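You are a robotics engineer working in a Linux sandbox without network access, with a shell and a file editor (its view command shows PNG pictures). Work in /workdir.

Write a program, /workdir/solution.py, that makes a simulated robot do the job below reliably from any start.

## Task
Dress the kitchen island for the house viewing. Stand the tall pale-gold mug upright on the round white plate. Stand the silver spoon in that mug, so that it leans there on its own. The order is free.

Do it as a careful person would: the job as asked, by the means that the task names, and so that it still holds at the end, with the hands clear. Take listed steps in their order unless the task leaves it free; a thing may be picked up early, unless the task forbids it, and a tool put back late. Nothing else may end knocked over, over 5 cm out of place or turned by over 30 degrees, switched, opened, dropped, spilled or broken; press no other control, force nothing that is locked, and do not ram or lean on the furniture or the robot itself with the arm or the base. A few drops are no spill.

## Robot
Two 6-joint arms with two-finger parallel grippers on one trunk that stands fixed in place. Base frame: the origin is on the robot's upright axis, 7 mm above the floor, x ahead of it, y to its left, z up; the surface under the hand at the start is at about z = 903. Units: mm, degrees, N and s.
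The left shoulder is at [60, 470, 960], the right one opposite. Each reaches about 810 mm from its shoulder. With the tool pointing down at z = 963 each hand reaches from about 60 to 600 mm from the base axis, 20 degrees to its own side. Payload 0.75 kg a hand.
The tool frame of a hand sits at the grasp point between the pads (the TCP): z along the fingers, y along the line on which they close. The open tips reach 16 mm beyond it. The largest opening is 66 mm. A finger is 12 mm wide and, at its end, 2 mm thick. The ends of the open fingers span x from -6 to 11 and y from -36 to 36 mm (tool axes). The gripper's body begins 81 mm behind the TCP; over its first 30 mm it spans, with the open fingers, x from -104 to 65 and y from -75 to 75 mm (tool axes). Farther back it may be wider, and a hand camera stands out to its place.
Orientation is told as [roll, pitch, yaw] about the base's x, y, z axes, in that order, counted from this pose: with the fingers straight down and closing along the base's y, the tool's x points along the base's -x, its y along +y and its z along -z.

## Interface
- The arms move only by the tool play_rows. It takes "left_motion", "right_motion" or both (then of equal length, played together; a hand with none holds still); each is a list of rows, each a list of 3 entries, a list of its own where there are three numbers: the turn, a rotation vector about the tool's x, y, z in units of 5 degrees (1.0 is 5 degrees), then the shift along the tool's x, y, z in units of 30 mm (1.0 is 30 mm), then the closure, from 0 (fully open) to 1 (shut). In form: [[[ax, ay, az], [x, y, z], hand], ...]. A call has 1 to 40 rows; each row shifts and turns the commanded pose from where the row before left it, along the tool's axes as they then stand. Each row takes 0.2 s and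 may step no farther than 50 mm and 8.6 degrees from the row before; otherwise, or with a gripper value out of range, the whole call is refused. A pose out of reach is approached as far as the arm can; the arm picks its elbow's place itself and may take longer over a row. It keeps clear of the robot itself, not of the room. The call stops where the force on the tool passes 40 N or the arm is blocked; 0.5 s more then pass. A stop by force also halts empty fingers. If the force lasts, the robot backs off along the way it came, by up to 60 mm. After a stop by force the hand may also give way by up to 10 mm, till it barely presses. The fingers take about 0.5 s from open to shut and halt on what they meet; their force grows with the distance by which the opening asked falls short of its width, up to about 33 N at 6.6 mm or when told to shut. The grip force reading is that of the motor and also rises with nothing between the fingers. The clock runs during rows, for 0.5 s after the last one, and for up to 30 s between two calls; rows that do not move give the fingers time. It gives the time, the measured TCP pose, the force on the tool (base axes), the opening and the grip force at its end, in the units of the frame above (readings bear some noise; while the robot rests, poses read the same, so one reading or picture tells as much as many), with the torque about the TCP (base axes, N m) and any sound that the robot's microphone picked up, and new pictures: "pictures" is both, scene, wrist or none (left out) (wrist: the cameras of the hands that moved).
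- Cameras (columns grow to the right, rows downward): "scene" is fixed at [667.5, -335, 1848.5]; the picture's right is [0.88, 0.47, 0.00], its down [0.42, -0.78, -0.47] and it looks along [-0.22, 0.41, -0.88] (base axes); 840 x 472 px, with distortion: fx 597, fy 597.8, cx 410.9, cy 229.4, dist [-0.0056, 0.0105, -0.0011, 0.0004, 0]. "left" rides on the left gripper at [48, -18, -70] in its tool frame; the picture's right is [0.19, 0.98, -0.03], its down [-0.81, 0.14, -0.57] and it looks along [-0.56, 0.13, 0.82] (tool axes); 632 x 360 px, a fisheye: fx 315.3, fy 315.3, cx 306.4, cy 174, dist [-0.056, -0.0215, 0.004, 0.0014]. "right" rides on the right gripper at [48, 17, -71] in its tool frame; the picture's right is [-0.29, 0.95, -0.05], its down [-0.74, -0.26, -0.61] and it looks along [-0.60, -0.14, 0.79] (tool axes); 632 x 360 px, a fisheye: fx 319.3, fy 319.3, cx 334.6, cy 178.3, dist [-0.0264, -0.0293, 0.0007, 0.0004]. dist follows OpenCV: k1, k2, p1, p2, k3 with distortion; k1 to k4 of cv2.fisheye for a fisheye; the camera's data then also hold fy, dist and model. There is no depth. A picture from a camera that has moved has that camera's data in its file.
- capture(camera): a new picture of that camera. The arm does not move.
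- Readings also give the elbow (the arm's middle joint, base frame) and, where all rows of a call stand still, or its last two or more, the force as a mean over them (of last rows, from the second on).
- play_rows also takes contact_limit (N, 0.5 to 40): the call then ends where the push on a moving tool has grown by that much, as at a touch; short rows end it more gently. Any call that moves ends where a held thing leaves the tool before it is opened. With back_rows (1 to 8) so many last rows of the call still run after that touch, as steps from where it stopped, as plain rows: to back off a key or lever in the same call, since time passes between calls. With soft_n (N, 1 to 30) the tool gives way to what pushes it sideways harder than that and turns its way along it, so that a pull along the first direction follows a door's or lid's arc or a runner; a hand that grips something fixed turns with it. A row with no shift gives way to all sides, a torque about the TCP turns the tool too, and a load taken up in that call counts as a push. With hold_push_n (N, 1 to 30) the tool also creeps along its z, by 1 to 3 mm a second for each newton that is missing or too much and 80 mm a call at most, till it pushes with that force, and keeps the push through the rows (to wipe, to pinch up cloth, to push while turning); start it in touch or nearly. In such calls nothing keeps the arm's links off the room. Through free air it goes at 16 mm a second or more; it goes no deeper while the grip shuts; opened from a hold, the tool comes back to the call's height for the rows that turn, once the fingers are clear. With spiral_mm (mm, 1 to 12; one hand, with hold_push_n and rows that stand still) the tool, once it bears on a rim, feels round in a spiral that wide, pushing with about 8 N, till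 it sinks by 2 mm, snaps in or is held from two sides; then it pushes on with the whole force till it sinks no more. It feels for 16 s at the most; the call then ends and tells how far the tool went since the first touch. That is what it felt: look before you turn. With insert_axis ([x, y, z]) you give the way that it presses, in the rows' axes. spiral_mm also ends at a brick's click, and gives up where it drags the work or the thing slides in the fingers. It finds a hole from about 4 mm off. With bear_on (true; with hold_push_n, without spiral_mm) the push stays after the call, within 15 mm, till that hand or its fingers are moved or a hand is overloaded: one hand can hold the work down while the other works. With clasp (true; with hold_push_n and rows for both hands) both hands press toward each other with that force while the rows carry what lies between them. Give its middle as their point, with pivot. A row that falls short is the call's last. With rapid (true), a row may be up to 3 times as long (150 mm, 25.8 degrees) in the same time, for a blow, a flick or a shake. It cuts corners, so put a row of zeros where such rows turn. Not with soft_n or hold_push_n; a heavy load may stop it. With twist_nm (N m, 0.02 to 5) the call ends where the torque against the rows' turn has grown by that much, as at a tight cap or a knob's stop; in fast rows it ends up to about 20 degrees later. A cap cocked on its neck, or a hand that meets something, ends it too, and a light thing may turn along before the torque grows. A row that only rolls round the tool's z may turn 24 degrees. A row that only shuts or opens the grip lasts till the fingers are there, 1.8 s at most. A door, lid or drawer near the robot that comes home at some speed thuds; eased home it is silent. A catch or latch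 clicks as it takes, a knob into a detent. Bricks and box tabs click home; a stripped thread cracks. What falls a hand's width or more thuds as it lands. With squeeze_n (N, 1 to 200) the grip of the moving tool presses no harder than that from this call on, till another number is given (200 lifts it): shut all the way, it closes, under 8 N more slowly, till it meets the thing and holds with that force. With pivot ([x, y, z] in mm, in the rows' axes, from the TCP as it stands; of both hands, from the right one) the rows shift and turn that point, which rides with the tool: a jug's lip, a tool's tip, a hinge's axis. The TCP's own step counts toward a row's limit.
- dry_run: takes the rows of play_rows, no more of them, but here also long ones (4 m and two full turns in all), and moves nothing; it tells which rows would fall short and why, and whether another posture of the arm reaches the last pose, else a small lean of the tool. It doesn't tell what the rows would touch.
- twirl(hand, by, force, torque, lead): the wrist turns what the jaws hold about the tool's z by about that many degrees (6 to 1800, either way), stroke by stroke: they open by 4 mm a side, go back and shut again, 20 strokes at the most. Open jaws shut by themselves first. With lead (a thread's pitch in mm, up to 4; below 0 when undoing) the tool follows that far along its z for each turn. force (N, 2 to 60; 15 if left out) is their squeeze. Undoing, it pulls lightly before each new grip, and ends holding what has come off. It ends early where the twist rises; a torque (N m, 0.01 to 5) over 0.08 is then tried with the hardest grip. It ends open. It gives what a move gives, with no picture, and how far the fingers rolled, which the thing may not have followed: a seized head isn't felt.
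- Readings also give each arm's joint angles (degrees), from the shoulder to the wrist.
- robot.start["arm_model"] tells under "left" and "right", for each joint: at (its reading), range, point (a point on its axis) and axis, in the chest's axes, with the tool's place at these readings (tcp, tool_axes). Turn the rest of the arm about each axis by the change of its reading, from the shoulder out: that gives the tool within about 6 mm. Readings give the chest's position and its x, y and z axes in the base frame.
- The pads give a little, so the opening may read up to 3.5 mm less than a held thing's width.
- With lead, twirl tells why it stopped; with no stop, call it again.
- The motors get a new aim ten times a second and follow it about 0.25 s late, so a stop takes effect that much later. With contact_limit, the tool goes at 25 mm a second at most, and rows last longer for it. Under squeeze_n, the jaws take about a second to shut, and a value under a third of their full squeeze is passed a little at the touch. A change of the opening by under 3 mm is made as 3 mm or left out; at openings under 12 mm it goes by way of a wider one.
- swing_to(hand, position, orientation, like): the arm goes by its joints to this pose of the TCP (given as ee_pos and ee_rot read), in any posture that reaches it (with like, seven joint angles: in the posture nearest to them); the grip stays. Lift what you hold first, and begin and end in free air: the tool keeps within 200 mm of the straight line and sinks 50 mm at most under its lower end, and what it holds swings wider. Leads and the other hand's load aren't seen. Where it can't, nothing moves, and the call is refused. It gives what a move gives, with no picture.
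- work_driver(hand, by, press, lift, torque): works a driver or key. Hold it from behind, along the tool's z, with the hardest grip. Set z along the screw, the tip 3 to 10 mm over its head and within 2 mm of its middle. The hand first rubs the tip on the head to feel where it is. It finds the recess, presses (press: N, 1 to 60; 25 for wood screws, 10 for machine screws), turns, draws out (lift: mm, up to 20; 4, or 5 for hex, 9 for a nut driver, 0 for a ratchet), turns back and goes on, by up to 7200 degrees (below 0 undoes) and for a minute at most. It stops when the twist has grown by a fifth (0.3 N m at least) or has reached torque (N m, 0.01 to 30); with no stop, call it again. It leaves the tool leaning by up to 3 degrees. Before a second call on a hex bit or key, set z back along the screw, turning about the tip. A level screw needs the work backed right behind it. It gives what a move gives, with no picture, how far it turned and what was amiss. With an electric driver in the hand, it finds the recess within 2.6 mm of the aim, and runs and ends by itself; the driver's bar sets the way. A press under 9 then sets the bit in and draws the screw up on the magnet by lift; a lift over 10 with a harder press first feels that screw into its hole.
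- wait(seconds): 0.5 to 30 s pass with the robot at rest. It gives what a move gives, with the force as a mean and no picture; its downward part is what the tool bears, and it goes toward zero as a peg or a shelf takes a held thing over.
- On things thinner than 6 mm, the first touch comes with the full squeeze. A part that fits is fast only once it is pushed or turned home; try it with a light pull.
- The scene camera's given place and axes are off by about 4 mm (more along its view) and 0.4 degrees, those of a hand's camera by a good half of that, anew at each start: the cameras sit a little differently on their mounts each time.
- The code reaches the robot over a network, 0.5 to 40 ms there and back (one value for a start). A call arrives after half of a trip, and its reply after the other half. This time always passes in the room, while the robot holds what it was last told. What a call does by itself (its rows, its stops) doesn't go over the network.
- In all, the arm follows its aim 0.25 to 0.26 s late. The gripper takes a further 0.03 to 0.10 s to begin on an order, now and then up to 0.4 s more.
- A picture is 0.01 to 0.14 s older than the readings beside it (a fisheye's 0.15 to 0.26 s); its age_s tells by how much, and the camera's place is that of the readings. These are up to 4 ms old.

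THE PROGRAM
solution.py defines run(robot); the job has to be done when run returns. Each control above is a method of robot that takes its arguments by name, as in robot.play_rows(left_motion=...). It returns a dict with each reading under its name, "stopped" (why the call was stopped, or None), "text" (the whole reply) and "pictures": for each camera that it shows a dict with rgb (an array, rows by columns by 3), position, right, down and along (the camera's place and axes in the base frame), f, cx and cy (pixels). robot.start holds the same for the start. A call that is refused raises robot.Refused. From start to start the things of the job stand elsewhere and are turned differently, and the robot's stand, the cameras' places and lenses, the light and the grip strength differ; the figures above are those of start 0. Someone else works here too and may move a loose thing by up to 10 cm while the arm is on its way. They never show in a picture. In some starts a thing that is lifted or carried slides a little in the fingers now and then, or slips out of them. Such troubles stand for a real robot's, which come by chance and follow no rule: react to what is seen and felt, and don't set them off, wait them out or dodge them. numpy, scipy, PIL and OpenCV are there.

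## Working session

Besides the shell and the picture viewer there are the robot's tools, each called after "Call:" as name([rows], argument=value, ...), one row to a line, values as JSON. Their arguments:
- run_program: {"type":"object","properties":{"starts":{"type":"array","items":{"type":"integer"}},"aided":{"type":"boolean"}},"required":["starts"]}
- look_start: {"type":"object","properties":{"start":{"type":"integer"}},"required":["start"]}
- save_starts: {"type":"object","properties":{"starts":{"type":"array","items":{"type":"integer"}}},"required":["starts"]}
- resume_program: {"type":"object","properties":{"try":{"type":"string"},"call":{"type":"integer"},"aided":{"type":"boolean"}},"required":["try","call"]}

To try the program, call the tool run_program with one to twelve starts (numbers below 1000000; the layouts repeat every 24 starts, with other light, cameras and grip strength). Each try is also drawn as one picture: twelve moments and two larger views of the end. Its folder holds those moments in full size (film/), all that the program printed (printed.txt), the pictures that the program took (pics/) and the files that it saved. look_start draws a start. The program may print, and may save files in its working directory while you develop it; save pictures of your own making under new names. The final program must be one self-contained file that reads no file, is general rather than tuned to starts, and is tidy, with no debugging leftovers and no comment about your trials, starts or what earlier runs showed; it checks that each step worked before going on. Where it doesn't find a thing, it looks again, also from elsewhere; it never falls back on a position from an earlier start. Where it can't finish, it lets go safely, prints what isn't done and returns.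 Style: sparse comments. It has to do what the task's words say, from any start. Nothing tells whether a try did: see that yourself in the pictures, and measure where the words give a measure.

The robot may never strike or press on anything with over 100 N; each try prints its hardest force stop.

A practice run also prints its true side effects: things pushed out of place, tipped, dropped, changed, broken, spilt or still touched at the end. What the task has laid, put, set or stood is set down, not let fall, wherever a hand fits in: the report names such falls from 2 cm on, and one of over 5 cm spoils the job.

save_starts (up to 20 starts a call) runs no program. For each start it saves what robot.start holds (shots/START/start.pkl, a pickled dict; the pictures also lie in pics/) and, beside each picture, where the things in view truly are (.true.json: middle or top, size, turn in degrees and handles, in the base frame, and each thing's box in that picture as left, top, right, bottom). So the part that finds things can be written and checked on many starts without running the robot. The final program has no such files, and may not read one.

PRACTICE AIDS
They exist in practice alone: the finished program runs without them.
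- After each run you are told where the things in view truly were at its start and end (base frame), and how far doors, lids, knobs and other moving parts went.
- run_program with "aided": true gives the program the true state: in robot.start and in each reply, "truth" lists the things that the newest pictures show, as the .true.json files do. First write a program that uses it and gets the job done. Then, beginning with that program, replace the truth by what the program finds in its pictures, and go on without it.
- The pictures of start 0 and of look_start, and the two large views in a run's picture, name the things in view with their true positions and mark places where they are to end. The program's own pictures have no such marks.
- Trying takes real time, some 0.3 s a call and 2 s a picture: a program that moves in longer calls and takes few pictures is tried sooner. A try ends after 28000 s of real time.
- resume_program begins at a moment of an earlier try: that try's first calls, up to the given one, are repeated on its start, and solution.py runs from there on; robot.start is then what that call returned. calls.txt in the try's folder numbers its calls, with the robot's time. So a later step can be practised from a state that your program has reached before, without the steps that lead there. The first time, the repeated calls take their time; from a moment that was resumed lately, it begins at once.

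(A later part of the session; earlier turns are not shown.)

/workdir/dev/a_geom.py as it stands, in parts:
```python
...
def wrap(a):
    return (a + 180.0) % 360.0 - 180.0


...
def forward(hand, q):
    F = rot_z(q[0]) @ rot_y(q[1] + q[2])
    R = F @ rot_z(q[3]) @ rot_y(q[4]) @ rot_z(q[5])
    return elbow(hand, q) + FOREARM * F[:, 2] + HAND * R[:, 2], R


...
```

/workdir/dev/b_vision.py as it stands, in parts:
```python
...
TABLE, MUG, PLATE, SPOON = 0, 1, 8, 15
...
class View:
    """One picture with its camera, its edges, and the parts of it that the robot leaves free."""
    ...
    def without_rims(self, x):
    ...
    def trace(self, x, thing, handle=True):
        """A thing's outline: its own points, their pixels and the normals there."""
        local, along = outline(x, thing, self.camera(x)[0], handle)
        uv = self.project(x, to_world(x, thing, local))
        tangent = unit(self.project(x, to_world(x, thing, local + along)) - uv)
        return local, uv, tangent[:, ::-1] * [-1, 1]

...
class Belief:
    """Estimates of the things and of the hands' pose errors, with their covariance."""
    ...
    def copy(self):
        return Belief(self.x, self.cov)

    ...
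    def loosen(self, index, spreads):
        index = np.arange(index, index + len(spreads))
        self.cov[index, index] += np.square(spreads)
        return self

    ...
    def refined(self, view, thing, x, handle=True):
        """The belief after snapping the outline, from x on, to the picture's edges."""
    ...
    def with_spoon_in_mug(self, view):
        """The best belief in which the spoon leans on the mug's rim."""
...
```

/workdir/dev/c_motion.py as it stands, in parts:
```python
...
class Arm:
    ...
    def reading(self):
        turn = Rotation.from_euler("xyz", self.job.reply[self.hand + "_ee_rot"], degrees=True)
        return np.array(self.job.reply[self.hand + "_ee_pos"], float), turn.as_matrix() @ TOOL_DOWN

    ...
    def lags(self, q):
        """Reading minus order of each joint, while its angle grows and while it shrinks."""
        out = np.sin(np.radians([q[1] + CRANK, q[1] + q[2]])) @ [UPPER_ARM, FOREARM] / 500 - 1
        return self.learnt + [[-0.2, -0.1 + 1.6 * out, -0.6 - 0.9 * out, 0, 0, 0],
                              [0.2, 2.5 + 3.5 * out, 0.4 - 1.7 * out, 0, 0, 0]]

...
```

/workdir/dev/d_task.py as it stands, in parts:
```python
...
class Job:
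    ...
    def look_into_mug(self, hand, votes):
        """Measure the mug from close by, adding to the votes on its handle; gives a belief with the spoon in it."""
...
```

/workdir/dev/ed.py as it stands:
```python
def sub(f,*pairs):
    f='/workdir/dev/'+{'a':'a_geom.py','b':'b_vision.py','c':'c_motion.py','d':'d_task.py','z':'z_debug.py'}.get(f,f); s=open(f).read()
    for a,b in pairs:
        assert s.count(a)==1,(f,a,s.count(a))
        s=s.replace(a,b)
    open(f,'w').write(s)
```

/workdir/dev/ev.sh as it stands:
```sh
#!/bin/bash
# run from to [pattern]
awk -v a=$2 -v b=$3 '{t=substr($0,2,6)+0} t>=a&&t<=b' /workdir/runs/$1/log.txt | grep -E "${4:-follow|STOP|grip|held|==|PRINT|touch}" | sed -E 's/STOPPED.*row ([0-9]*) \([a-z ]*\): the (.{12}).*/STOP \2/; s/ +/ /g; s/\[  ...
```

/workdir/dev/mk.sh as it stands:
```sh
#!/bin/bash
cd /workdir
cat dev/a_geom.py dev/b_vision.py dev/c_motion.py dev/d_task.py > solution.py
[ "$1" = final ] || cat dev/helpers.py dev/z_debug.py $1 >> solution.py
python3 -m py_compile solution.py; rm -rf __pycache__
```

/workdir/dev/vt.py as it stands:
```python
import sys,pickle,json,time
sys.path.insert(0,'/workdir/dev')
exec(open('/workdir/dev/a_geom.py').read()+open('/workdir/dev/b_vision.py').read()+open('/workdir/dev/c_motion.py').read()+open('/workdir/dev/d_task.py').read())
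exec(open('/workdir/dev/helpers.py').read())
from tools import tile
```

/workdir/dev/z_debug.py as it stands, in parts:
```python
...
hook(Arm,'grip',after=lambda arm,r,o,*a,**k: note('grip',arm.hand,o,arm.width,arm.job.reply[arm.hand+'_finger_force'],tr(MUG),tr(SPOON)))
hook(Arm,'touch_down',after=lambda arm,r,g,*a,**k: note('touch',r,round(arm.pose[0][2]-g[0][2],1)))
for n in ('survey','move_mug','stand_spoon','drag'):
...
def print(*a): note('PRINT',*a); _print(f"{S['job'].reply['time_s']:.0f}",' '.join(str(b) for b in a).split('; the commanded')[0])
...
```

Call:
run_program(starts=[120,121,122,123,124,125,126,127,128,129])

```text
start 120: the program ran to its end; ended at 739 s after 225 calls; force stops 0; side effects: none; picture: runs/052_start120/film.png
truly, at the start (base frame, mm): latte mug middle [504.0, 277.0, 981.0], turned 91.0 degrees; side plate top [704.0, 94.0, 909.0], turned -82.0 degrees; spoon middle [507.0, -110.0, 912.0], turned 91.0 degrees
truly, at the end (base frame, mm): latte mug middle [704.0, 116.0, 988.0], turned 87.0 degrees; side plate top [704.0, 94.0, 909.0], turned -82.0 degrees; spoon middle [679.0, 97.0, 1012.0], turned 6.0 degrees; gold mug top [703.0, 98.0, 916.0], turned 87.0 degrees
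truly, parts that move: middle island unit drawer slides from 0 (shut) to 475 (open) mm: 0 at the start, 0 to 0 on the way, 0 at the end
Setback: the mug is not where it was
Setback: the things cannot be brought together
Done.

start 121: the program ran to its end; ended at 385 s after 127 calls; force stops 0; side effects: none; picture: runs/052_start121/film.png
truly, at the start (base frame, mm): latte mug middle [509.0, 205.0, 975.0], turned 92.0 degrees; side plate top [678.0, 77.0, 911.0], turned -95.0 degrees; spoon middle [521.0, -181.0, 913.0], turned 92.0 degrees
truly, at the end (base frame, mm): latte mug middle [674.0, 97.0, 981.0], turned 83.0 degrees; side plate top [678.0, 77.0, 911.0], turned -95.0 degrees; spoon middle [652.0, 69.0, 1004.0], turned 31.0 degrees; gold mug top [673.0, 81.0, 917.0], turned 83.0 degrees
truly, parts that move: middle island unit drawer slides from 0 (shut) to 475 (open) mm: 0 at the start, 0 to 0 on the way, 0 at the end
Done.

start 122: the program ran to its end; ended at 429 s after 134 calls; force stops 0; side effects: none; picture: runs/052_start122/film.png
truly, at the start (base frame, mm): latte mug middle [550.0, -1.0, 980.0], turned 90.0 degrees; side plate top [709.0, -213.0, 914.0], turned 72.0 degrees; spoon middle [552.0, -387.0, 916.0], turned 90.0 degrees; gold mug top [550.0, -17.0, 914.0], turned 90.0 degrees; side plate middle [709.0, -213.0, 918.0], turned 72.0 degrees
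truly, at the end (base frame, mm): latte mug middle [700.0, -201.0, 987.0], turned 102.0 degrees; side plate top [709.0, -213.0, 914.0], turned 72.0 degrees; spoon middle [721.0, -215.0, 1009.0], turned 176.0 degrees; gold mug top [703.0, -218.0, 921.0], turned 102.0 degrees
truly, parts that move: middle island unit drawer slides from 0 (shut) to 475 (open) mm: 0 at the start, 0 to 0 on the way, 0 at the end; near island unit drawer slides from 0 (shut) to 475 (open) mm: 0 at the start, 0 to 0 on the way, 0 at the end; far island unit drawer slides from 0 (shut) to 475 (open) mm: 0 at the start, 0 to 0 on the way, 0 at the end
Done.

start 123: the program ran to its end; ended at 296 s after 96 calls; force stops 0; side effects: none; picture: runs/052_start123/film.png
truly, at the start (base frame, mm): latte mug middle [469.0, 123.0, 987.0], turned 89.0 degrees; side plate top [543.0, -58.0, 916.0], turned 179.0 degrees; spoon middle [464.0, -265.0, 919.0], turned 89.0 degrees; gold mug top [469.0, 105.0, 917.0], turned 89.0 degrees; side plate middle [543.0, -58.0, 920.0], turned 179.0 degrees
truly, at the end (base frame, mm): latte mug middle [545.0, -44.0, 993.0], turned 78.0 degrees; side plate top [543.0, -58.0, 916.0], turned 179.0 degrees; spoon middle [562.0, -54.0, 1018.0], turned -148.0 degrees; gold mug top [542.0, -61.0, 923.0], turned 78.0 degrees
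Done.

start 124: the program ran to its end; ended at 497 s after 139 calls; force stops 0; side effects: none; picture: runs/052_start124/film.png
truly, at the start (base frame, mm): latte mug middle [495.0, 271.0, 989.0], turned 97.0 degrees; side plate top [706.0, 101.0, 922.0], turned -54.0 degrees; spoon middle [539.0, -113.0, 924.0], turned 97.0 degrees; gold mug top [497.0, 254.0, 923.0], turned 97.0 degrees
truly, at the end (base frame, mm): latte mug middle [696.0, 121.0, 995.0], turned 87.0 degrees; side plate top [706.0, 101.0, 922.0], turned -54.0 degrees; spoon middle [711.0, 87.0, 1019.0], turned 125.0 degrees; gold mug top [695.0, 105.0, 929.0], turned 87.0 degrees
truly, parts that move: middle island unit drawer slides from 0 (shut) to 475 (open) mm: 0 at the start, 0 to 0 on the way, 0 at the end
Done.

start 125: the program ran to its end; ended at 736 s after 206 calls; force stops 0; side effects: none; picture: runs/052_start125/film.png
truly, at the start (base frame, mm): latte mug middle [554.0, 163.0, 985.0], turned 85.0 degrees; side plate top [697.0, -96.0, 921.0], turned 162.0 degrees; spoon middle [522.0, -222.0, 923.0], turned 85.0 degrees; gold mug top [553.0, 147.0, 921.0], turned 85.0 degrees; middle island unit drawer middle [546.0, -28.0, 792.0], slid to 0.0 (shut 0.0, open 475.0)
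truly, at the end (base frame, mm): latte mug middle [672.0, -82.0, 991.0], turned 143.0 degrees; side plate top [697.0, -96.0, 921.0], turned 162.0 degrees; spoon middle [703.0, -85.0, 1014.0], turned -155.0 degrees; gold mug top [685.0, -91.0, 927.0], turned 143.0 degrees
truly, parts that move: middle island unit drawer slides from 0 (shut) to 475 (open) mm: 0 at the start, 0 to 0 on the way, 0 at the end; far island unit drawer slides from 0 (shut) to 475 (open) mm: 0 at the start, 0 to 0 on the way, 0 at the end
Setback: stopped in row 16 (right hand): the held thing left the tool; the commanded pose is now the measured one
Setback: stopped in row 7 (right hand): the held thing left the tool; the commanded pose is now the measured one
Done.

start 126: the program ran to its end; ended at 414 s after 131 calls; force stops 0; side effects: none; picture: runs/052_start126/film.png
truly, at the start (base frame, mm): latte mug middle [500.0, 260.0, 981.0], turned 91.0 degrees; side plate top [651.0, 78.0, 915.0], turned 179.0 degrees; spoon middle [510.0, -126.0, 918.0], turned 91.0 degrees; gold mug top [501.0, 244.0, 916.0], turned 91.0 degrees; side plate middle [651.0, 78.0, 918.0], turned 179.0 degrees
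truly, at the end (base frame, mm): latte mug middle [651.0, 94.0, 987.0], turned 90.0 degrees; side plate top [651.0, 78.0, 915.0], turned 179.0 degrees; spoon middle [664.0, 91.0, 1010.0], turned -146.0 degrees; gold mug top [651.0, 78.0, 922.0], turned 90.0 degrees
truly, parts that move: middle island unit drawer slides from 0 (shut) to 475 (open) mm: 0 at the start, 0 to 0 on the way, 0 at the end
Done.

start 127: the program ran to its end; ended at 412 s after 132 calls; force stops 0; side effects: none; picture: runs/052_start127/film.png
truly, at the start (base frame, mm): latte mug middle [490.0, 200.0, 986.0], turned 93.0 degrees; side plate top [660.0, 70.0, 914.0], turned 95.0 degrees; spoon middle [513.0, -187.0, 916.0], turned 93.0 degrees
truly, at the end (base frame, mm): latte mug middle [658.0, 93.0, 993.0], turned 86.0 degrees; spoon middle [644.0, 51.0, 1018.0], turned 61.0 degrees; gold mug top [657.0, 75.0, 921.0], turned 86.0 degrees
truly, parts that move: middle island unit drawer slides from 0 (shut) to 475 (open) mm: 0 at the start, 0 to 0 on the way, 0 at the end
Done.

start 128: the program ran to its end; ended at 455 s after 139 calls; force stops 0; side effects: none; picture: runs/052_start128/film.png
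truly, at the start (base frame, mm): latte mug middle [486.0, 94.0, 980.0], turned 91.0 degrees; side plate top [681.0, -72.0, 916.0], turned -92.0 degrees; spoon middle [495.0, -292.0, 918.0], turned 91.0 degrees
truly, at the end (base frame, mm): latte mug middle [662.0, -71.0, 986.0], turned 144.0 degrees; side plate top [681.0, -72.0, 916.0], turned -92.0 degrees; spoon middle [696.0, -77.0, 1009.0], turned -160.0 degrees; gold mug top [675.0, -80.0, 923.0], turned 144.0 degrees
truly, parts that move: middle island unit drawer slides from 0 (shut) to 475 (open) mm: 0 at the start, 0 to 0 on the way, 0 at the end; near island unit drawer slides from 0 (shut) to 475 (open) mm: 0 at the start, 0 to 0 on the way, 0 at the end; far island unit drawer slides from 0 (shut) to 475 (open) mm: 0 at the start, 0 to 0 on the way, 0 at the end
Done.

start 129: the program ran to its end; ended at 1561 s after 466 calls; force stops 49, the hardest at 42 N; side effects: none; picture: runs/052_start129/film.png
truly, at the start (base frame, mm): latte mug middle [502.0, 176.0, 987.0], turned 90.0 degrees; side plate top [670.0, -54.0, 916.0], turned -157.0 degrees; spoon middle [499.0, -212.0, 918.0], turned 90.0 degrees; gold mug top [502.0, 158.0, 916.0], turned 90.0 degrees; side plate middle [670.0, -54.0, 920.0], turned -157.0 degrees
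truly, at the end (base frame, mm): latte mug middle [668.0, -74.0, 994.0], turned -78.0 degrees; side plate top [670.0, -54.0, 916.0], turned -157.0 degrees; spoon middle [685.0, -47.0, 1019.0], turned -153.0 degrees; gold mug top [664.0, -56.0, 923.0], turned -78.0 degrees
Setback: the mug is not where it was
Setback: stopped in row 10 (right hand): the force on the tool passed its limit at 40 N (the readings are from after the stop); the commanded pose is now the measured one
Setback: stopped in row 10 (right hand): the force on the tool passed its limit at 40 N (the readings are from after the stop); the commanded pose is now the measured one
Setback: stopped in row 11 (right hand): the force on the tool passed its limit at 40 N (the readings are from after the stop); the commanded pose is now the measured one
Setback: the right hand does not get to its place
Setback: the right hand does not get to its place
Setback: the right hand does not get to its place
Setback: stopped in row 1 (right hand): the force on the tool passed its limit at 42 N (the readings are from after the stop); the commanded pose is now the measured one
Done.
```

View /workdir/runs/052_start129/film.png

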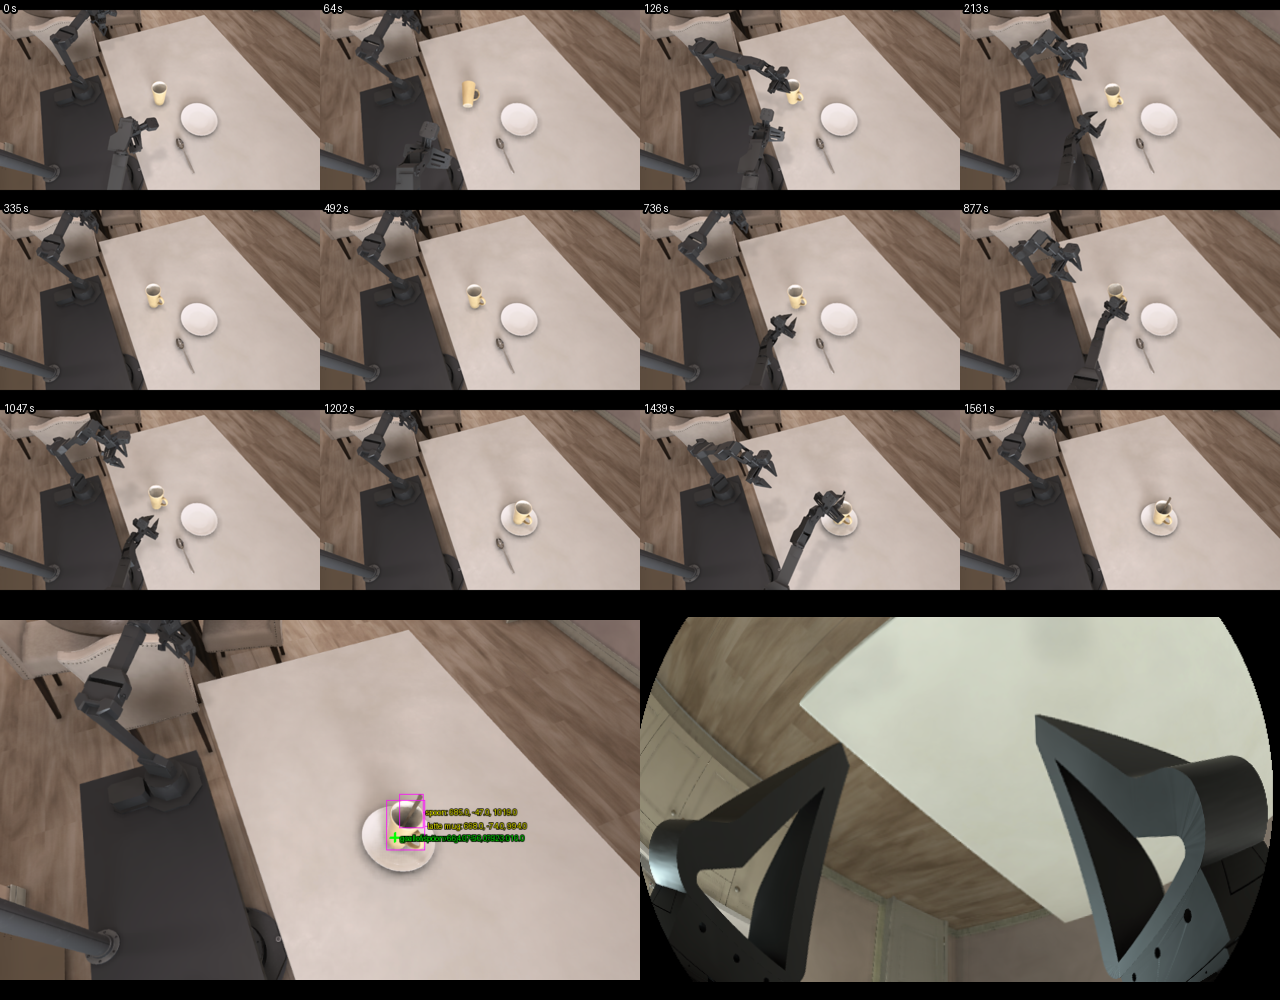

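```bash
cd /workdir && ls runs/052_start129 runs/052_start129/pics | head -20; ls runs/052_start129/pics | grep scene.png | tr '\n' ' '; cat runs/052_start129/pics/000_scene.json | head -c 600; head -3 runs/052_start129/calls.txt; cat dev/tools.py; cat dev/sm.sh
```

```text
runs/052_start129:
calls.txt
film
film.png
pics
printed.txt
solution.py

runs/052_start129/pics:
000_left.json
000_left.png
000_right.json
000_right.png
000_scene.json
000_scene.png
001_left.json
001_left.png
002_right.json
002_right.png
007_scene.json
000_scene.png 007_scene.png 029_scene.png 054_scene.png 058_scene.png 078_scene.png 140_scene.png 199_scene.png 243_scene.png 285_scene.png 341_scene.png 380_scene.png 407_scene.png 426_scene.png 454_scene.png 486_scene.png 491_scene.png 494_scene.png 500_scene.png 510_scene.png {"position": [283.4, -388.1, 1859.7], "right": [0.9217, -0.3878, 0.0], "down": [-0.3294, -0.783, -0.5276], "along": [0.2046, 0.4863, -0.8495], "f": 452.4, "cx": 419.7, "cy": 237.8, "fy": 451.5, "dist": [0.022, 0.0, -0.0008, 0.0009, 0], "model": "radial", "age_s": 0.041}1 0.1 s capture
2 0.2 s capture
3 2.7 s play_rows
import numpy as np, cv2, pickle, json, glob
def project(c,P):
    P=np.atleast_2d(P)-c['position']; A=np.array([c['right'],c['down'],c['along']]); Q=P@A.T
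    k=c['dist']
    if c['model']=='fisheye':
        r=np.hypot(Q[:,0],Q[:,1])+1e-9; t=np.arctan2(r,Q[:,2]); d=t*(1+k[0]*t**2+k[1]*t**4+k[2]*t**6+k[3]*t**8)
        x,y=Q[:,0]*d/r,Q[:,1]*d/r
    else:
        a,b=Q[:,0]/Q[:,2],Q[:,1]/Q[:,2]; r2=a*a+b*b; g=1+k[0]*r2+k[1]*r2**2+k[4]*r2**3
        x=a*g+2*k[2]*a*b+k[3]*(r2+2*a*a); y=b*g+k[2]*(r2+2*b*b)+2*k[3]*a*b
    return np.c_[c['f']*x+c['cx'],c['fy']*y+c['cy']]
def tile(ims,n,size=None):
    if size is None: size=(ims[0].shape[1],ims[0].shape[0])
    ims=[cv2.resize(i,size,interpolation=cv2.INTER_AREA if i.shape[1]>size[0] else cv2.INTER_CUBIC) for i in ims]
    while len(ims)%n: ims.append(np.zeros_like(ims[0]))
    return np.vstack([np.hstack(ims[i:i+n]) for i in range(0,len(ims),n)])
#!/bin/bash
# summary of runs
for r in $(ls -d /workdir/runs/$1); do echo -n "$(basename $r): "; grep -E "== [mds][ort]|STOPPED|PRINT|grip|touch" $r/log.txt | sed -E 's/^\[ *([0-9]+)[^]]*\] //; s/== move_mug (.).*/| M\1/; s/== stand_spoon (.).*/| S\1/; s/== drag ([0-9]+) (.).*/| D\1\2/; s/STOPPED.*at ([0-9]+) N.*/STOP\1/; s/STOPPED (.{60}).*/STOP \1/; s/touch None (-?[0-9]+).*/h\1/; s/grip [a-z]+ 0 ([0-9.]+).*/w\1/; s/grip [a-z]+ [0-9.]+ .*mug\[[^]]*\] y[-0-9]+ t([0-9]+).*/t\1/; s/grip [a-z]+ .*/o/; s/PRINT (.{0,50}).*/<\1>/' | uniq -c | sed -E "s/^ *1 //; s/^ *([0-9]+) /\1x/; s/Setback: //; s/is not where it was/moved/; s/stopped in row [0-9]+ .(.)[a-z]* hand.: the/\1/" | tr "\n" " "; echo; done
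```

```bash
cd /workdir && sed -i "s/note('touch',r,/note('touch',None,/" dev/z_debug.py && dev/mk.sh
```

```text
(no output)
```

Call:
run_program(starts=[129,120], aided=true)

```text
start 129: the program ran to its end; ended at 558 s after 189 calls; force stops 0; side effects: none; picture: runs/053_start129/film.png
truly, at the start (base frame, mm): latte mug middle [502.0, 176.0, 987.0], turned 90.0 degrees; side plate top [670.0, -54.0, 916.0], turned -157.0 degrees; spoon middle [499.0, -212.0, 918.0], turned 90.0 degrees; gold mug top [502.0, 158.0, 916.0], turned 90.0 degrees; side plate middle [670.0, -54.0, 920.0], turned -157.0 degrees
truly, at the end (base frame, mm): latte mug middle [656.0, -49.0, 994.0], turned 150.0 degrees; side plate top [670.0, -54.0, 916.0], turned -157.0 degrees; spoon middle [692.0, -49.0, 1019.0], turned -178.0 degrees; gold mug top [671.0, -58.0, 923.0], turned 150.0 degrees
truly, parts that move: middle island unit drawer slides from 0 (shut) to 475 (open) mm: 0 at the start, 0 to 0 on the way, 0 at the end
56 Setback: the mug is not where it was
558 Done.
t 558.5 calls 189 views 44

start 120: the program ran to its end; ended at 537 s after 161 calls; force stops 0; side effects: none; picture: runs/053_start120/film.png
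truly, at the start (base frame, mm): latte mug middle [504.0, 277.0, 981.0], turned 91.0 degrees; side plate top [704.0, 94.0, 909.0], turned -82.0 degrees; spoon middle [507.0, -110.0, 912.0], turned 91.0 degrees
truly, at the end (base frame, mm): latte mug middle [698.0, 117.0, 988.0], turned 81.0 degrees; spoon middle [685.0, 76.0, 1012.0], turned 66.0 degrees
truly, parts that move: middle island unit drawer slides from 0 (shut) to 475 (open) mm: 0 at the start, 0 to 0 on the way, 0 at the end; near island unit drawer slides from 0 (shut) to 475 (open) mm: 0 at the start, 0 to 0 on the way, 0 at the end; far island unit drawer slides from 0 (shut) to 475 (open) mm: 0 at the start, 0 to 0 on the way, 0 at the end
538 Not done: the spoon is not seen in the mug
t 537.5 calls 161 views 37
```

```bash
cd /workdir && dev/sm.sh '053*'; grep -E 'leaning|state|view|fit spoon' runs/053_start120/log.txt | tail -14 | cut -c1-170; awk '$2>100 && $2<260' runs/052_start129/calls.txt | awk '{printf "%s:%d%s ",$1,$2,substr($4,1,1)}'; cat dev/crop.py
```

```text
053_start120: | Ml t0 w10.2 h-5 t0 | Sr h-4 w9.3 t0 | Ml t0 w10.2 h-3 t0 <Not done: the spoon is not seen in the mug> 
053_start129: | Ml t85 <the mug moved> | Ml t85 w5.8 h5 t0 | Ml t0 w10.1 h1 t1 | Mr t0 w10.1 h-0 t0 | Sr h12 w9.6 t0 <Done.> 
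[ 491.2 #147]    fit spoon 0.25 NO [ 688.9  158.2 -164.9   97.5    4.8    2.4   -7.9] tab 910.0 err [ -22.4   23.1 -230.9   -2. ] hand [ 1.8  6.3  8.5 -1.2 -4.9  2.7]
[ 497.9 #149] view 31 left search mug[698 117 988] y81 t0 z909 spoon[ 685   76 1012] y66 t109 z915 plate[704  94 913] y-82 t0 z903
[ 497.9 #149]    fit spoon 0.36 NO [710.5  48.6 136.4  97.5   5.8  -7.6  10.9] tab 910.2 err [ -0.8 -86.5  70.4  -2. ] hand [-0.8 -1.   3.6 -2.  -9.  -0.9]
[ 502.8 #151] view 32 left search mug[698 117 988] y81 t0 z909 spoon[ 685   76 1012] y66 t109 z915 plate[704  94 913] y-82 t0 z903
[ 502.8 #151]    fit spoon 0.46 NO [ 941.2   41.8 -121.7   97.6    0.    -0.2   -5.4] tab 910.6 err [ 229.9  -93.3 -187.7   -1.9] hand [-1.9  3.6 -7.7  4.8  5.5  2.6]
[ 507.9 #153] view 33 left search mug[698 117 988] y81 t0 z909 spoon[ 685   76 1012] y66 t109 z915 
[ 507.9 #153]    fit spoon 0.04 NO [ 891.1  998.7 -172.3   97.6   -0.     0.2    2.6] tab 910.2 err [ 179.8  863.6 -238.3   -1.9] hand [ 1.5 -1.2  0.9  1.9  0.5 -2.4]
[ 521.2 #156] view 34 right search mug[698 117 988] y81 t0 z909 spoon[ 685   76 1012] y66 t109 z915 
[ 521.2 #156]    fit spoon 0.28 NO [ 765.2   69.7 -166.1   97.6    5.7   -9.5    9.5] tab 910.1 err [  53.9  -65.4 -232.1   -1.9] hand [  1.4   0.5   4.    6.5 -10.1  -0.
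[ 526.5 #158] view 35 right search mug[698 117 988] y81 t0 z909 spoon[ 685   76 1012] y66 t109 z915 
[ 526.5 #158]    fit spoon 0.15 NO [ 767.3 -789.3   18.    97.6    0.    -0.     0.8] tab 910.3 err [  56.  -924.4  -48.    -1.9] hand [-2.1 -1.1 -0.5 -0.5  1.1 -2.9]
[ 531.9 #160] view 36 right search mug[698 117 988] y81 t0 z909 spoon[ 685   76 1012] y66 t109 z915 
[ 531.9 #160]    fit spoon 0.15 NO [ 770.6 -254.1 -118.7   97.6   -0.     0.1   -1.9] tab 910.2 err [  59.3 -389.1 -184.7   -1.9] hand [-1.1  3.4  3.4  2.9 -2.8  2.8]
[ 531.9 #160]    state lies False in False off 11.4
30:100p 31:100c 32:102p 33:104p 34:107p 35:109p 36:112p 37:114p 38:117p 39:119p 40:119c 41:119c 42:124p 43:125p 44:125c 45:125c 46:131p 47:132p 48:134p 49:135p 50:136p 51:138p 52:139p 53:140p 54:143p 55:144p 56:146p 57:150p 58:158p 59:166p 60:166c 61:173p 62:173c 63:185p 64:194p 65:195p 66:204p 67:213p 68:215p 69:215c 70:217p 71:217c 72:219p 73:220c 74:221p 75:223p 76:223c 77:226p 78:228p 79:233p 80:235p 81:236p 82:238p 83:241p 84:246p 85:249p 86:252p 87:257p 88:259p from vt import *
r=sys.argv[1]; V=pickle.load(open(f'/workdir/runs/{r}/views.pkl','rb')); ims=[]
for i in eval(sys.argv[2]):
    w=V[i]; v=View(w['name'],w['pic'],w['arms'],w['x']); th,x=w['fits'][-1][:2]
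    uv=v.trace(x,th)[1]; c=uv.mean(0); h=max(np.ptp(uv,axis=0).max()*.7,45); S=200/h
    im=draw(v,x,(th,),S=S); im=cv2.getRectSubPix(im,(400,400),tuple(float(a) for a in c*S)); cv2.putText(im,f"{i} {w['fits'][-1][2]:.2f}",(5,390),0,.7,(0,255,255),2); ims.append(im)
cv2.imwrite('/tmp/o.png',tile(ims,4))
```

```bash
cd /workdir && grep -E 'leaning|state|view.*(look_into|survey)' runs/053_start120/log.txt | tail -12 | cut -c1-70; python3 - <<'EOF'
import sys; sys.path.insert(0,'dev')
from vt import *
V=pickle.load(open('runs/053_start120/views.pkl','rb')); ims=[]
for i,w in enumerate(V):
    if i>17 and w['by'] in('look_into_mug','survey'):
        v=View(w['name'],w['pic'],w['arms'],w['x']); x=[f for f in w['fits'] if f[0]==MUG][-1][1]
        uv=v.trace(x,MUG)[1]; c=uv.mean(0); h=max(np.ptp(uv,axis=0).max()*.9,45); S=160/h
        o=cv2.resize(cv2.imread(f'runs/053_start120/o{i:02d}.jpg'),None,fx=S,fy=S); r=cv2.resize(w['pic']['rgb'][:,:,::-1],None,fx=S,fy=S,interpolation=cv2.INTER_CUBIC)
        ims.append(np.vstack([cv2.getRectSubPix(im,(320,320),tuple(float(a) for a in c*S)) for im in (r,o)])); print(i,w['name'])
cv2.imwrite('/tmp/o.png',np.hstack(ims[-4:]))
EOF
```

```text
[ 155.8 #49]    leaning 0.25
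[ 155.8 #49]    state lies True in False off 276.7
[ 318.2 #94] view 19 scene survey mug[436 184 981] y90 t0 z903 spoon[ 
[ 328.3 #97] view 20 left look_into_mug mug[436 184 981] y90 t0 z903 s
[ 328.3 #97]    leaning 0.47
[ 328.3 #97]    state lies False in True off 277.0
[ 427.8 #136] view 27 scene survey mug[698 117 988] y81 t0 z909 spoon[
[ 434.5 #138] view 28 left look_into_mug mug[698 117 988] y81 t0 z909 
[ 434.5 #138]    leaning 0.35
[ 462.1 #142] view 29 right look_into_mug mug[698 117 988] y81 t0 z909
[ 462.1 #142]    leaning 0.35
[ 531.9 #160]    state lies False in False off 11.4
19 scene
20 left
27 scene
28 left
29 right
```

View /tmp/o.png

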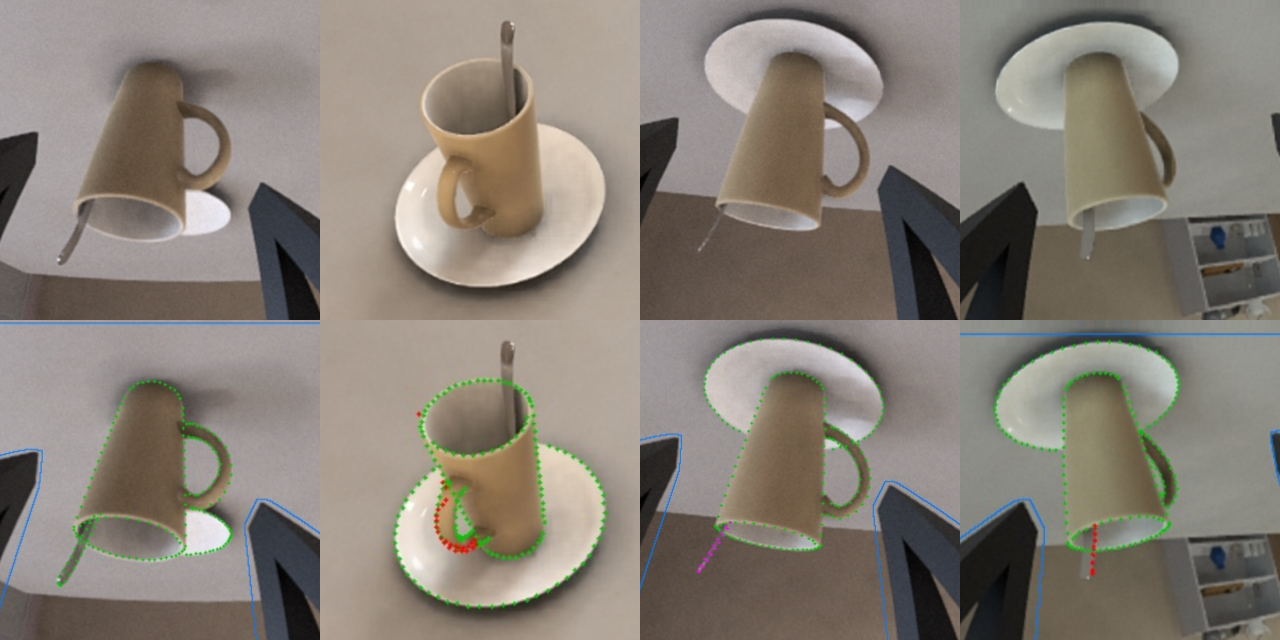

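```bash
cd /workdir && cat > dev/t25.py <<'EOF'
from vt import *
import glob
def one(r):
    try: V=pickle.load(open(r+'/views.pkl','rb'))
    except OSError: return []
    out=[]
    for i,w in enumerate(V[:-1]):
        if w['by']=='survey' and V[i+1]['by']=='look_into_mug' and len(w['truth']):
            f=[f for f in V[i+1]['fits'] if f[0]==MUG and f[3]]
            T=w['truth']; T=T['things'] if isinstance(T,dict) else T
            sp=[t for t in T if t['name']=='spoon']
            if not f or not sp: continue
            inside=sp[0]['centre'][2]>980
            if not inside and (i==0 and hash(r)%2): continue
            b=Belief(f[-1][1],V[i+2]['cov'] if len(V)>i+2 and 0 else np.eye(len(f[-1][1]))*.01).loosen(MUG,[1,1])
            x=np.r_[b.x,Belief().x[len(b.x):]]; b=Belief(x,np.eye(len(x))*.01).loosen(MUG,[1,1])
            vs=[View(u['name'],u['pic'],u['arms'],x) for u in (w,V[i+1])]
            L=[b.with_spoon_in_mug(v) for v in vs]
            X=[L[k].copy().loosen(SPOON,[2,2]).refined(vs[1-k].without_rims(x),SPOON,L[k].x).score for k in (0,1)]
            out.append((inside,L[0].score,L[1].score,*X,r[5:],i))
    return out
if __name__=='__main__':
    from multiprocessing import Pool
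    R=sum(Pool(2).map(one,sorted(sum([glob.glob('runs/'+a) for a in sys.argv[1:]],[])),1),[])
    pickle.dump(R,open('/tmp/t25.pkl','wb'))
    np.set_printoptions(precision=2,suppress=True)
    for k in (1,0):
        A=np.array([r[1:5] for r in R if r[0]==k]); A=np.c_[A[:,:2],A[:,:2].max(1),np.maximum(A[:,0]+A[:,2],A[:,1]+A[:,3])/2]
        print(k,len(A)); print(np.percentile(A,[0,5,25,50] if k else [50,90,98,100],axis=0))
EOF
OMP_NUM_THREADS=1 timeout 570 python3 dev/t25.py '04[678]*' '05[13]*'
```

```text
1 36
[[0.17 0.33 0.33 0.25]
 [0.21 0.35 0.41 0.27]
 [0.35 0.47 0.56 0.36]
 [0.53 0.58 0.65 0.49]]
0 74
[[0.24 0.2  0.25 0.18]
 [0.46 0.25 0.46 0.27]
 [0.52 0.41 0.52 0.32]
 [0.62 0.43 0.62 0.43]]
```

```bash
cd /workdir && python3 - <<'EOF'
import sys; sys.path.insert(0,'dev')
from ed import sub
sub('d',('''            leaning = self.look_into_mug(far, votes)
''','''            hints = max(leaning.score - 0.25, 0) + 0.3 * max(self.belief.with_spoon_in_mug(view).score - 0.35, 0)
            leaning = self.look_into_mug(far, votes)
            leaning.score = max(leaning.score, 0.25) + hints
'''))
EOF
dev/mk.sh
```

```text
(no output)
```

Call:
resume_program(try="052_start129", call=59, aided=true)

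```text
start 129: the program ran to its end; ended at 1123 s after 301 calls; force stops 38, the hardest at 40 N; side effects: none; picture: runs/054_start129/film.png
truly, at the start (base frame, mm): latte mug middle [502.0, 176.0, 987.0], turned 90.0 degrees; side plate top [670.0, -54.0, 916.0], turned -157.0 degrees; spoon middle [499.0, -212.0, 918.0], turned 90.0 degrees; gold mug top [502.0, 158.0, 916.0], turned 90.0 degrees; side plate middle [670.0, -54.0, 920.0], turned -157.0 degrees
truly, at the end (base frame, mm): latte mug middle [672.0, -70.0, 994.0], turned -77.0 degrees; side plate top [670.0, -54.0, 916.0], turned -157.0 degrees; spoon middle [644.0, -64.0, 1019.0], turned 28.0 degrees; gold mug top [669.0, -52.0, 923.0], turned -77.0 degrees
291 Setback: stopped in row 13 (right hand): the force on the tool passed its limit at 40 N (the readings are from after the stop)
410 Setback: stopped in row 10 (right hand): the force on the tool passed its limit at 40 N (the readings are from after the stop)
538 Setback: stopped in row 9 (right hand): the force on the tool passed its limit at 40 N (the readings are from after the stop)
687 Setback: stopped in row 13 (right hand): the force on the tool passed its limit at 40 N (the readings are from after the stop)
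806 Setback: the right hand does not get to its place
1123 Done.
t 1123.2 calls 301 views 51
```

```bash
cd /workdir && dev/sm.sh '054*'; dev/ev.sh 054_start129 200 415 'follow right|STOP|grip|==|held' | cut -c1-150
```

```text
054_start129: | Mr t0 w10.1 14xSTOP40 t0 <r force> | Mr t0 w10.1 4xSTOP40 t0 <r force> | Mr t0 w10.1 4xSTOP40 t0 <r force > | Mr t0 w10.1 15xSTOP40 h17 t0 <r force> | Mr t0 w10.1 STOP40 t0 <the right hand does not get to its place> | Mr t0 w10.1 h-1 t0 | Sr h9 w9.8 t0 <Done.> 
[209 #11] r [404 57 1014] miss [2 -1 -0] [-0 -0 -0] F [-7 -18 0.] w 66 q [69 30 85 -99 42 112] L [13 6 5 5.]
[211 #13] r [448 61 1013] miss [0 0 2] [0 -0 -0] F [-9 -17 0] w 66 q [64 34 78 -99 37 109] L [12 6 4 3.]
[213 #15] grip right 31 31 0 mug[468 143 987] y-62 t0 z909
[215 #16] r [469 71 1013] miss [0 0 1] [-0 -0 0] F [-11 -18 0] w 31 q [63 38 71 -96 35 105] L [11 5 4 2.] mug[468 143 987] y-62 t0 z909
[218 #18] r [489 81 1013] miss [-1 1 -0] [0 -0 0] F [-11 -19 1] w 31 q [61 42 65 -94 33 101] L [10 5 5 6.] mug[468 143 987] y-62 t0 z909
[220 #19] grip right 0 10 32 mug[468 143 987] y-62 t0 z909
[224 #20] r [489 81 1058] miss [-0 3 -30] [-2 1 0] F [3 6 -16] w 10 q [61 41 61 -83 34 88] L [18 20 7 9.] mug[469 143 997] y-61 t6 z912
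2x[224 #21] STOP force on the
[233 #23] r [489 81 1058] miss [0 3 -27] [-1 1 0] F [8 16 -20] w 10 q [61 41 60 -83 34 88] L [24 30 7 9.] mug[469 144 1001] y-62 t5 z917
2x[233 #24] STOP force on the
[240 #26] r [489 81 1058] miss [0 4 -26] [-1 0 0] F [13 24 -18] w 10 q [61 41 60 -83 34 88] L [30 30 7 9.] mug[470 144 1001] y-62 t5 z917
10x[240 #27] STOP force on the
[277 #37] r [488 82 1013] miss [2 -1 4] [0 0 -0] F [2 2 4] w 10 q [61 41 64 -93 34 101] L [28 29 3 7.] mug[470 141 989] y-62 t2 z908
[279 #38] grip right 31 31 0 mug[472 139 987] y-62 t0 z909
[281 #39] r [490 81 1014] miss [0 2 -18] [-1 0 0] F [0 2 4] w 31 q [61 43 65 -95 33 103] L [25 6 5 6.] mug[472 138 987] y-62 t0 z909
[282 #40] r [490 81 1014] miss [0 2 -19] [-1 0 0] F [10 16 -4] w 31 q [61 43 65 -94 33 102] L [30 21 4 5.] mug[472 138 987] y-62 t0 z909
[284 #41] r [490 81 1014] miss [-0 0 -5] [-0 0 0] F [10 17 -5] w 31 q [61 42 65 -94 33 102] L [30 24 5 6.] mug[472 138 987] y-62 t0 z909
[287 #42] r [471 71 1014] miss [0 -0 -1] [-0 0 -0] F [11 20 -4] w 31 q [63 38 71 -97 36 106] L [30 25 1 5.] mug[472 138 987] y-62 t0 z909
[291 #43] r [392 32 1013] miss [2 -1 -3] [-0 -0 -0] F [8 17 -4] w 31 q [69 27 93 -105 44 120] L [30 30 1 5.] mug[472 138 987] y-62 t0 z909
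[291 #43] == survey
[309 #46] r [270 -690 1150.] miss [5 14 27] [-4 -4 0] F [1 0 -8] w 66 q [-46 -18 87 3 94 -20] L [22 15 -4 -6.]
[329 #50] == move_mug right (array([-0 , -8.1, 4]), array([[-0 , -1 , 0],
[338 #52] r [361 31 1012] miss [7 -9 -10] [-2 -0 -1] F [-1 -0 5] w 66 q [71 23 99 -105 45 121] L [28 18 2 1.]
[361 #57] r [411 51 1012] miss [11 -10 -1] [-0 0 -1] F [-7 -15 0] w 66 q [66 29 87 -102 39 114] L [25 16 5 6.]
[362 #58] r [411 51 1012] miss [-5 4 -0] [-0 0 0] F [-5 -13 1] w 66 q [68 29 87 -102 40 114] L [27 17 5 5.]
[363 #59] r [411 51 1012] miss [0 -1 -3] [-0 0 0] F [4 14 -2] w 66 q [67 29 87 -102 39 114] L [27 17 8 6.]
[365 #61] r [454 56 1012] miss [0 1 3] [0 -0 0] F [-9 -17 0] w 66 q [63 33 79 -102 35 111] L [25 16 7 3.]
[367 #63] grip right 31 31 0 mug[472 138 987] y-62 t0 z909
[369 #64] r [474 67 1012] miss [-0 -0 0] [-0 -0 -0] F [-9 -18 1] w 31 q [62 37 73 -98 34 106] L [25 16 7 3.] mug[472 138 987] y-62 t0 z909
[372 #66] r [494 77 1012] miss [-0 0 0] [-0 -0 -0] F [-11 -18 0] w 31 q [61 41 66 -94 32 101] L [25 16 6 0.] mug[472 138 987] y-62 t0 z909
[374 #67] grip right 0 10 33 mug[472 138 987] y-61 t0 z909
[377 #68] r [494 77 1057] miss [-0 3 -34] [-2 1 0] F [3 5 -15] w 10 q [60 41 62 -84 32 89] L [30 30 9 7.] mug[471 138 994] y-61 t4 z912
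[379 #69] r [494 77 1057] miss [0 3 -29] [-2 1 0] F [8 13 -20] w 10 q [60 41 62 -84 32 88] L [30 30 9 7.] mug[473 139 999] y-61 t3 z917
[382 #70] r [494 77 1057] miss [1 4 -27] [-1 1 0] F [15 29 -16] w 10 q [60 41 62 -84 32 89] L [30 30 8 5.] mug[474 139 1002] y-61 t3 z920
4x[382 #71] STOP force on the
[398 #75] r [494 78 1012] miss [1 -0 1] [0 0 -0] F [1 1 0] w 10 q [60 41 65 -93 32 100] L [30 30 4 4.] mug[474 136 988] y-61 t1 z909
[400 #76] grip right 31 31 0 mug[474 135 987] y-62 t0 z909
[401 #77] r [495 77 1011] miss [0 1 1] [0 -0 0] F [2 2 5] w 31 q [60 41 65 -95 32 102] L [27 16 4 0.] mug[474 135 987] y-62 t0 z909
[404 #78] r [476 67 1011] miss [-0 0 -13] [-1 0 0] F [12 20 -5] w 31 q [62 38 73 -98 33 107] L [30 25 7 1.] mug[474 135 987] y-62 t0 z909
[405 #79] r [476 67 1011] miss [-1 -0 -1] [-0 0 0] F [4 7 -6] w 31 q [62 37 73 -98 34 106] L [29 24 8 5.] mug[474 135 987] y-62 t0 z909
[409 #80] r [397 27 1011] miss [2 -2 -3] [0 0 -0] F [8 16 -4] w 31 q [68 25 94 -105 42 120] L [30 26 11 6.] mug[474 135 987] y-62 t0 z909
[409 #80] == survey
```

```bash
cd /workdir && python3 - <<'EOF'
import sys; sys.path.insert(0,'dev')
from ed import sub
sub('c',('''            self.order, self.astray = forward(self.hand, q - [0.8, 0.2] @ self.lags(q)), not reply["stopped"]
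''','''            self.order, self.astray = forward(self.hand, q - np.clip(self.lags(q)[0], 0, 2)), not reply["stopped"]
'''),
('''            bounds = self.lags(goal)
            lag, q = np.clip(lag - 12 * wrap(goal - q), *bounds), goal
''','''            bounds, drive = self.lags(goal), wrap(goal - q)
            if self.opening == 0 and goal[2] < STRETCHED:
                # With the elbow pulling up too, its friction offsets the shoulder's in the force reading.
                drive[2] += 0.5 * min(drive[1], 0)
            lag, q = np.clip(lag - 12 * drive, *bounds), goal
'''),
('q[2] < 75 else','q[2] < STRETCHED else'),
('''175, 173, 125, 173]
''','''175, 173, 125, 173]
STRETCHED = 75
'''),
('* miss, -3, 3)','* miss, -3, 4)'))
EOF
dev/mk.sh
```

```text
(no output)
```

Call:
resume_program(try="052_start129", call=59, aided=true)

```text
start 129: the program ran to its end; ended at 841 s after 209 calls; force stops 32, the hardest at 40 N; side effects: none; picture: runs/055_start129/film.png
truly, at the start (base frame, mm): latte mug middle [502.0, 176.0, 987.0], turned 90.0 degrees; side plate top [670.0, -54.0, 916.0], turned -157.0 degrees; spoon middle [499.0, -212.0, 918.0], turned 90.0 degrees; gold mug top [502.0, 158.0, 916.0], turned 90.0 degrees; side plate middle [670.0, -54.0, 920.0], turned -157.0 degrees
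truly, at the end (base frame, mm): latte mug middle [670.0, -75.0, 994.0], turned -82.0 degrees; side plate top [670.0, -54.0, 916.0], turned -157.0 degrees; spoon middle [686.0, -54.0, 1018.0], turned 179.0 degrees; gold mug top [667.0, -58.0, 923.0], turned -82.0 degrees
291 Setback: stopped in row 14 (right hand): the force on the tool passed its limit at 40 N (the readings are from after the stop)
443 Setback: stopped in row 9 (right hand): the force on the tool passed its limit at 40 N (the readings are from after the stop)
841 Done.
t 840.7 calls 209 views 35
```

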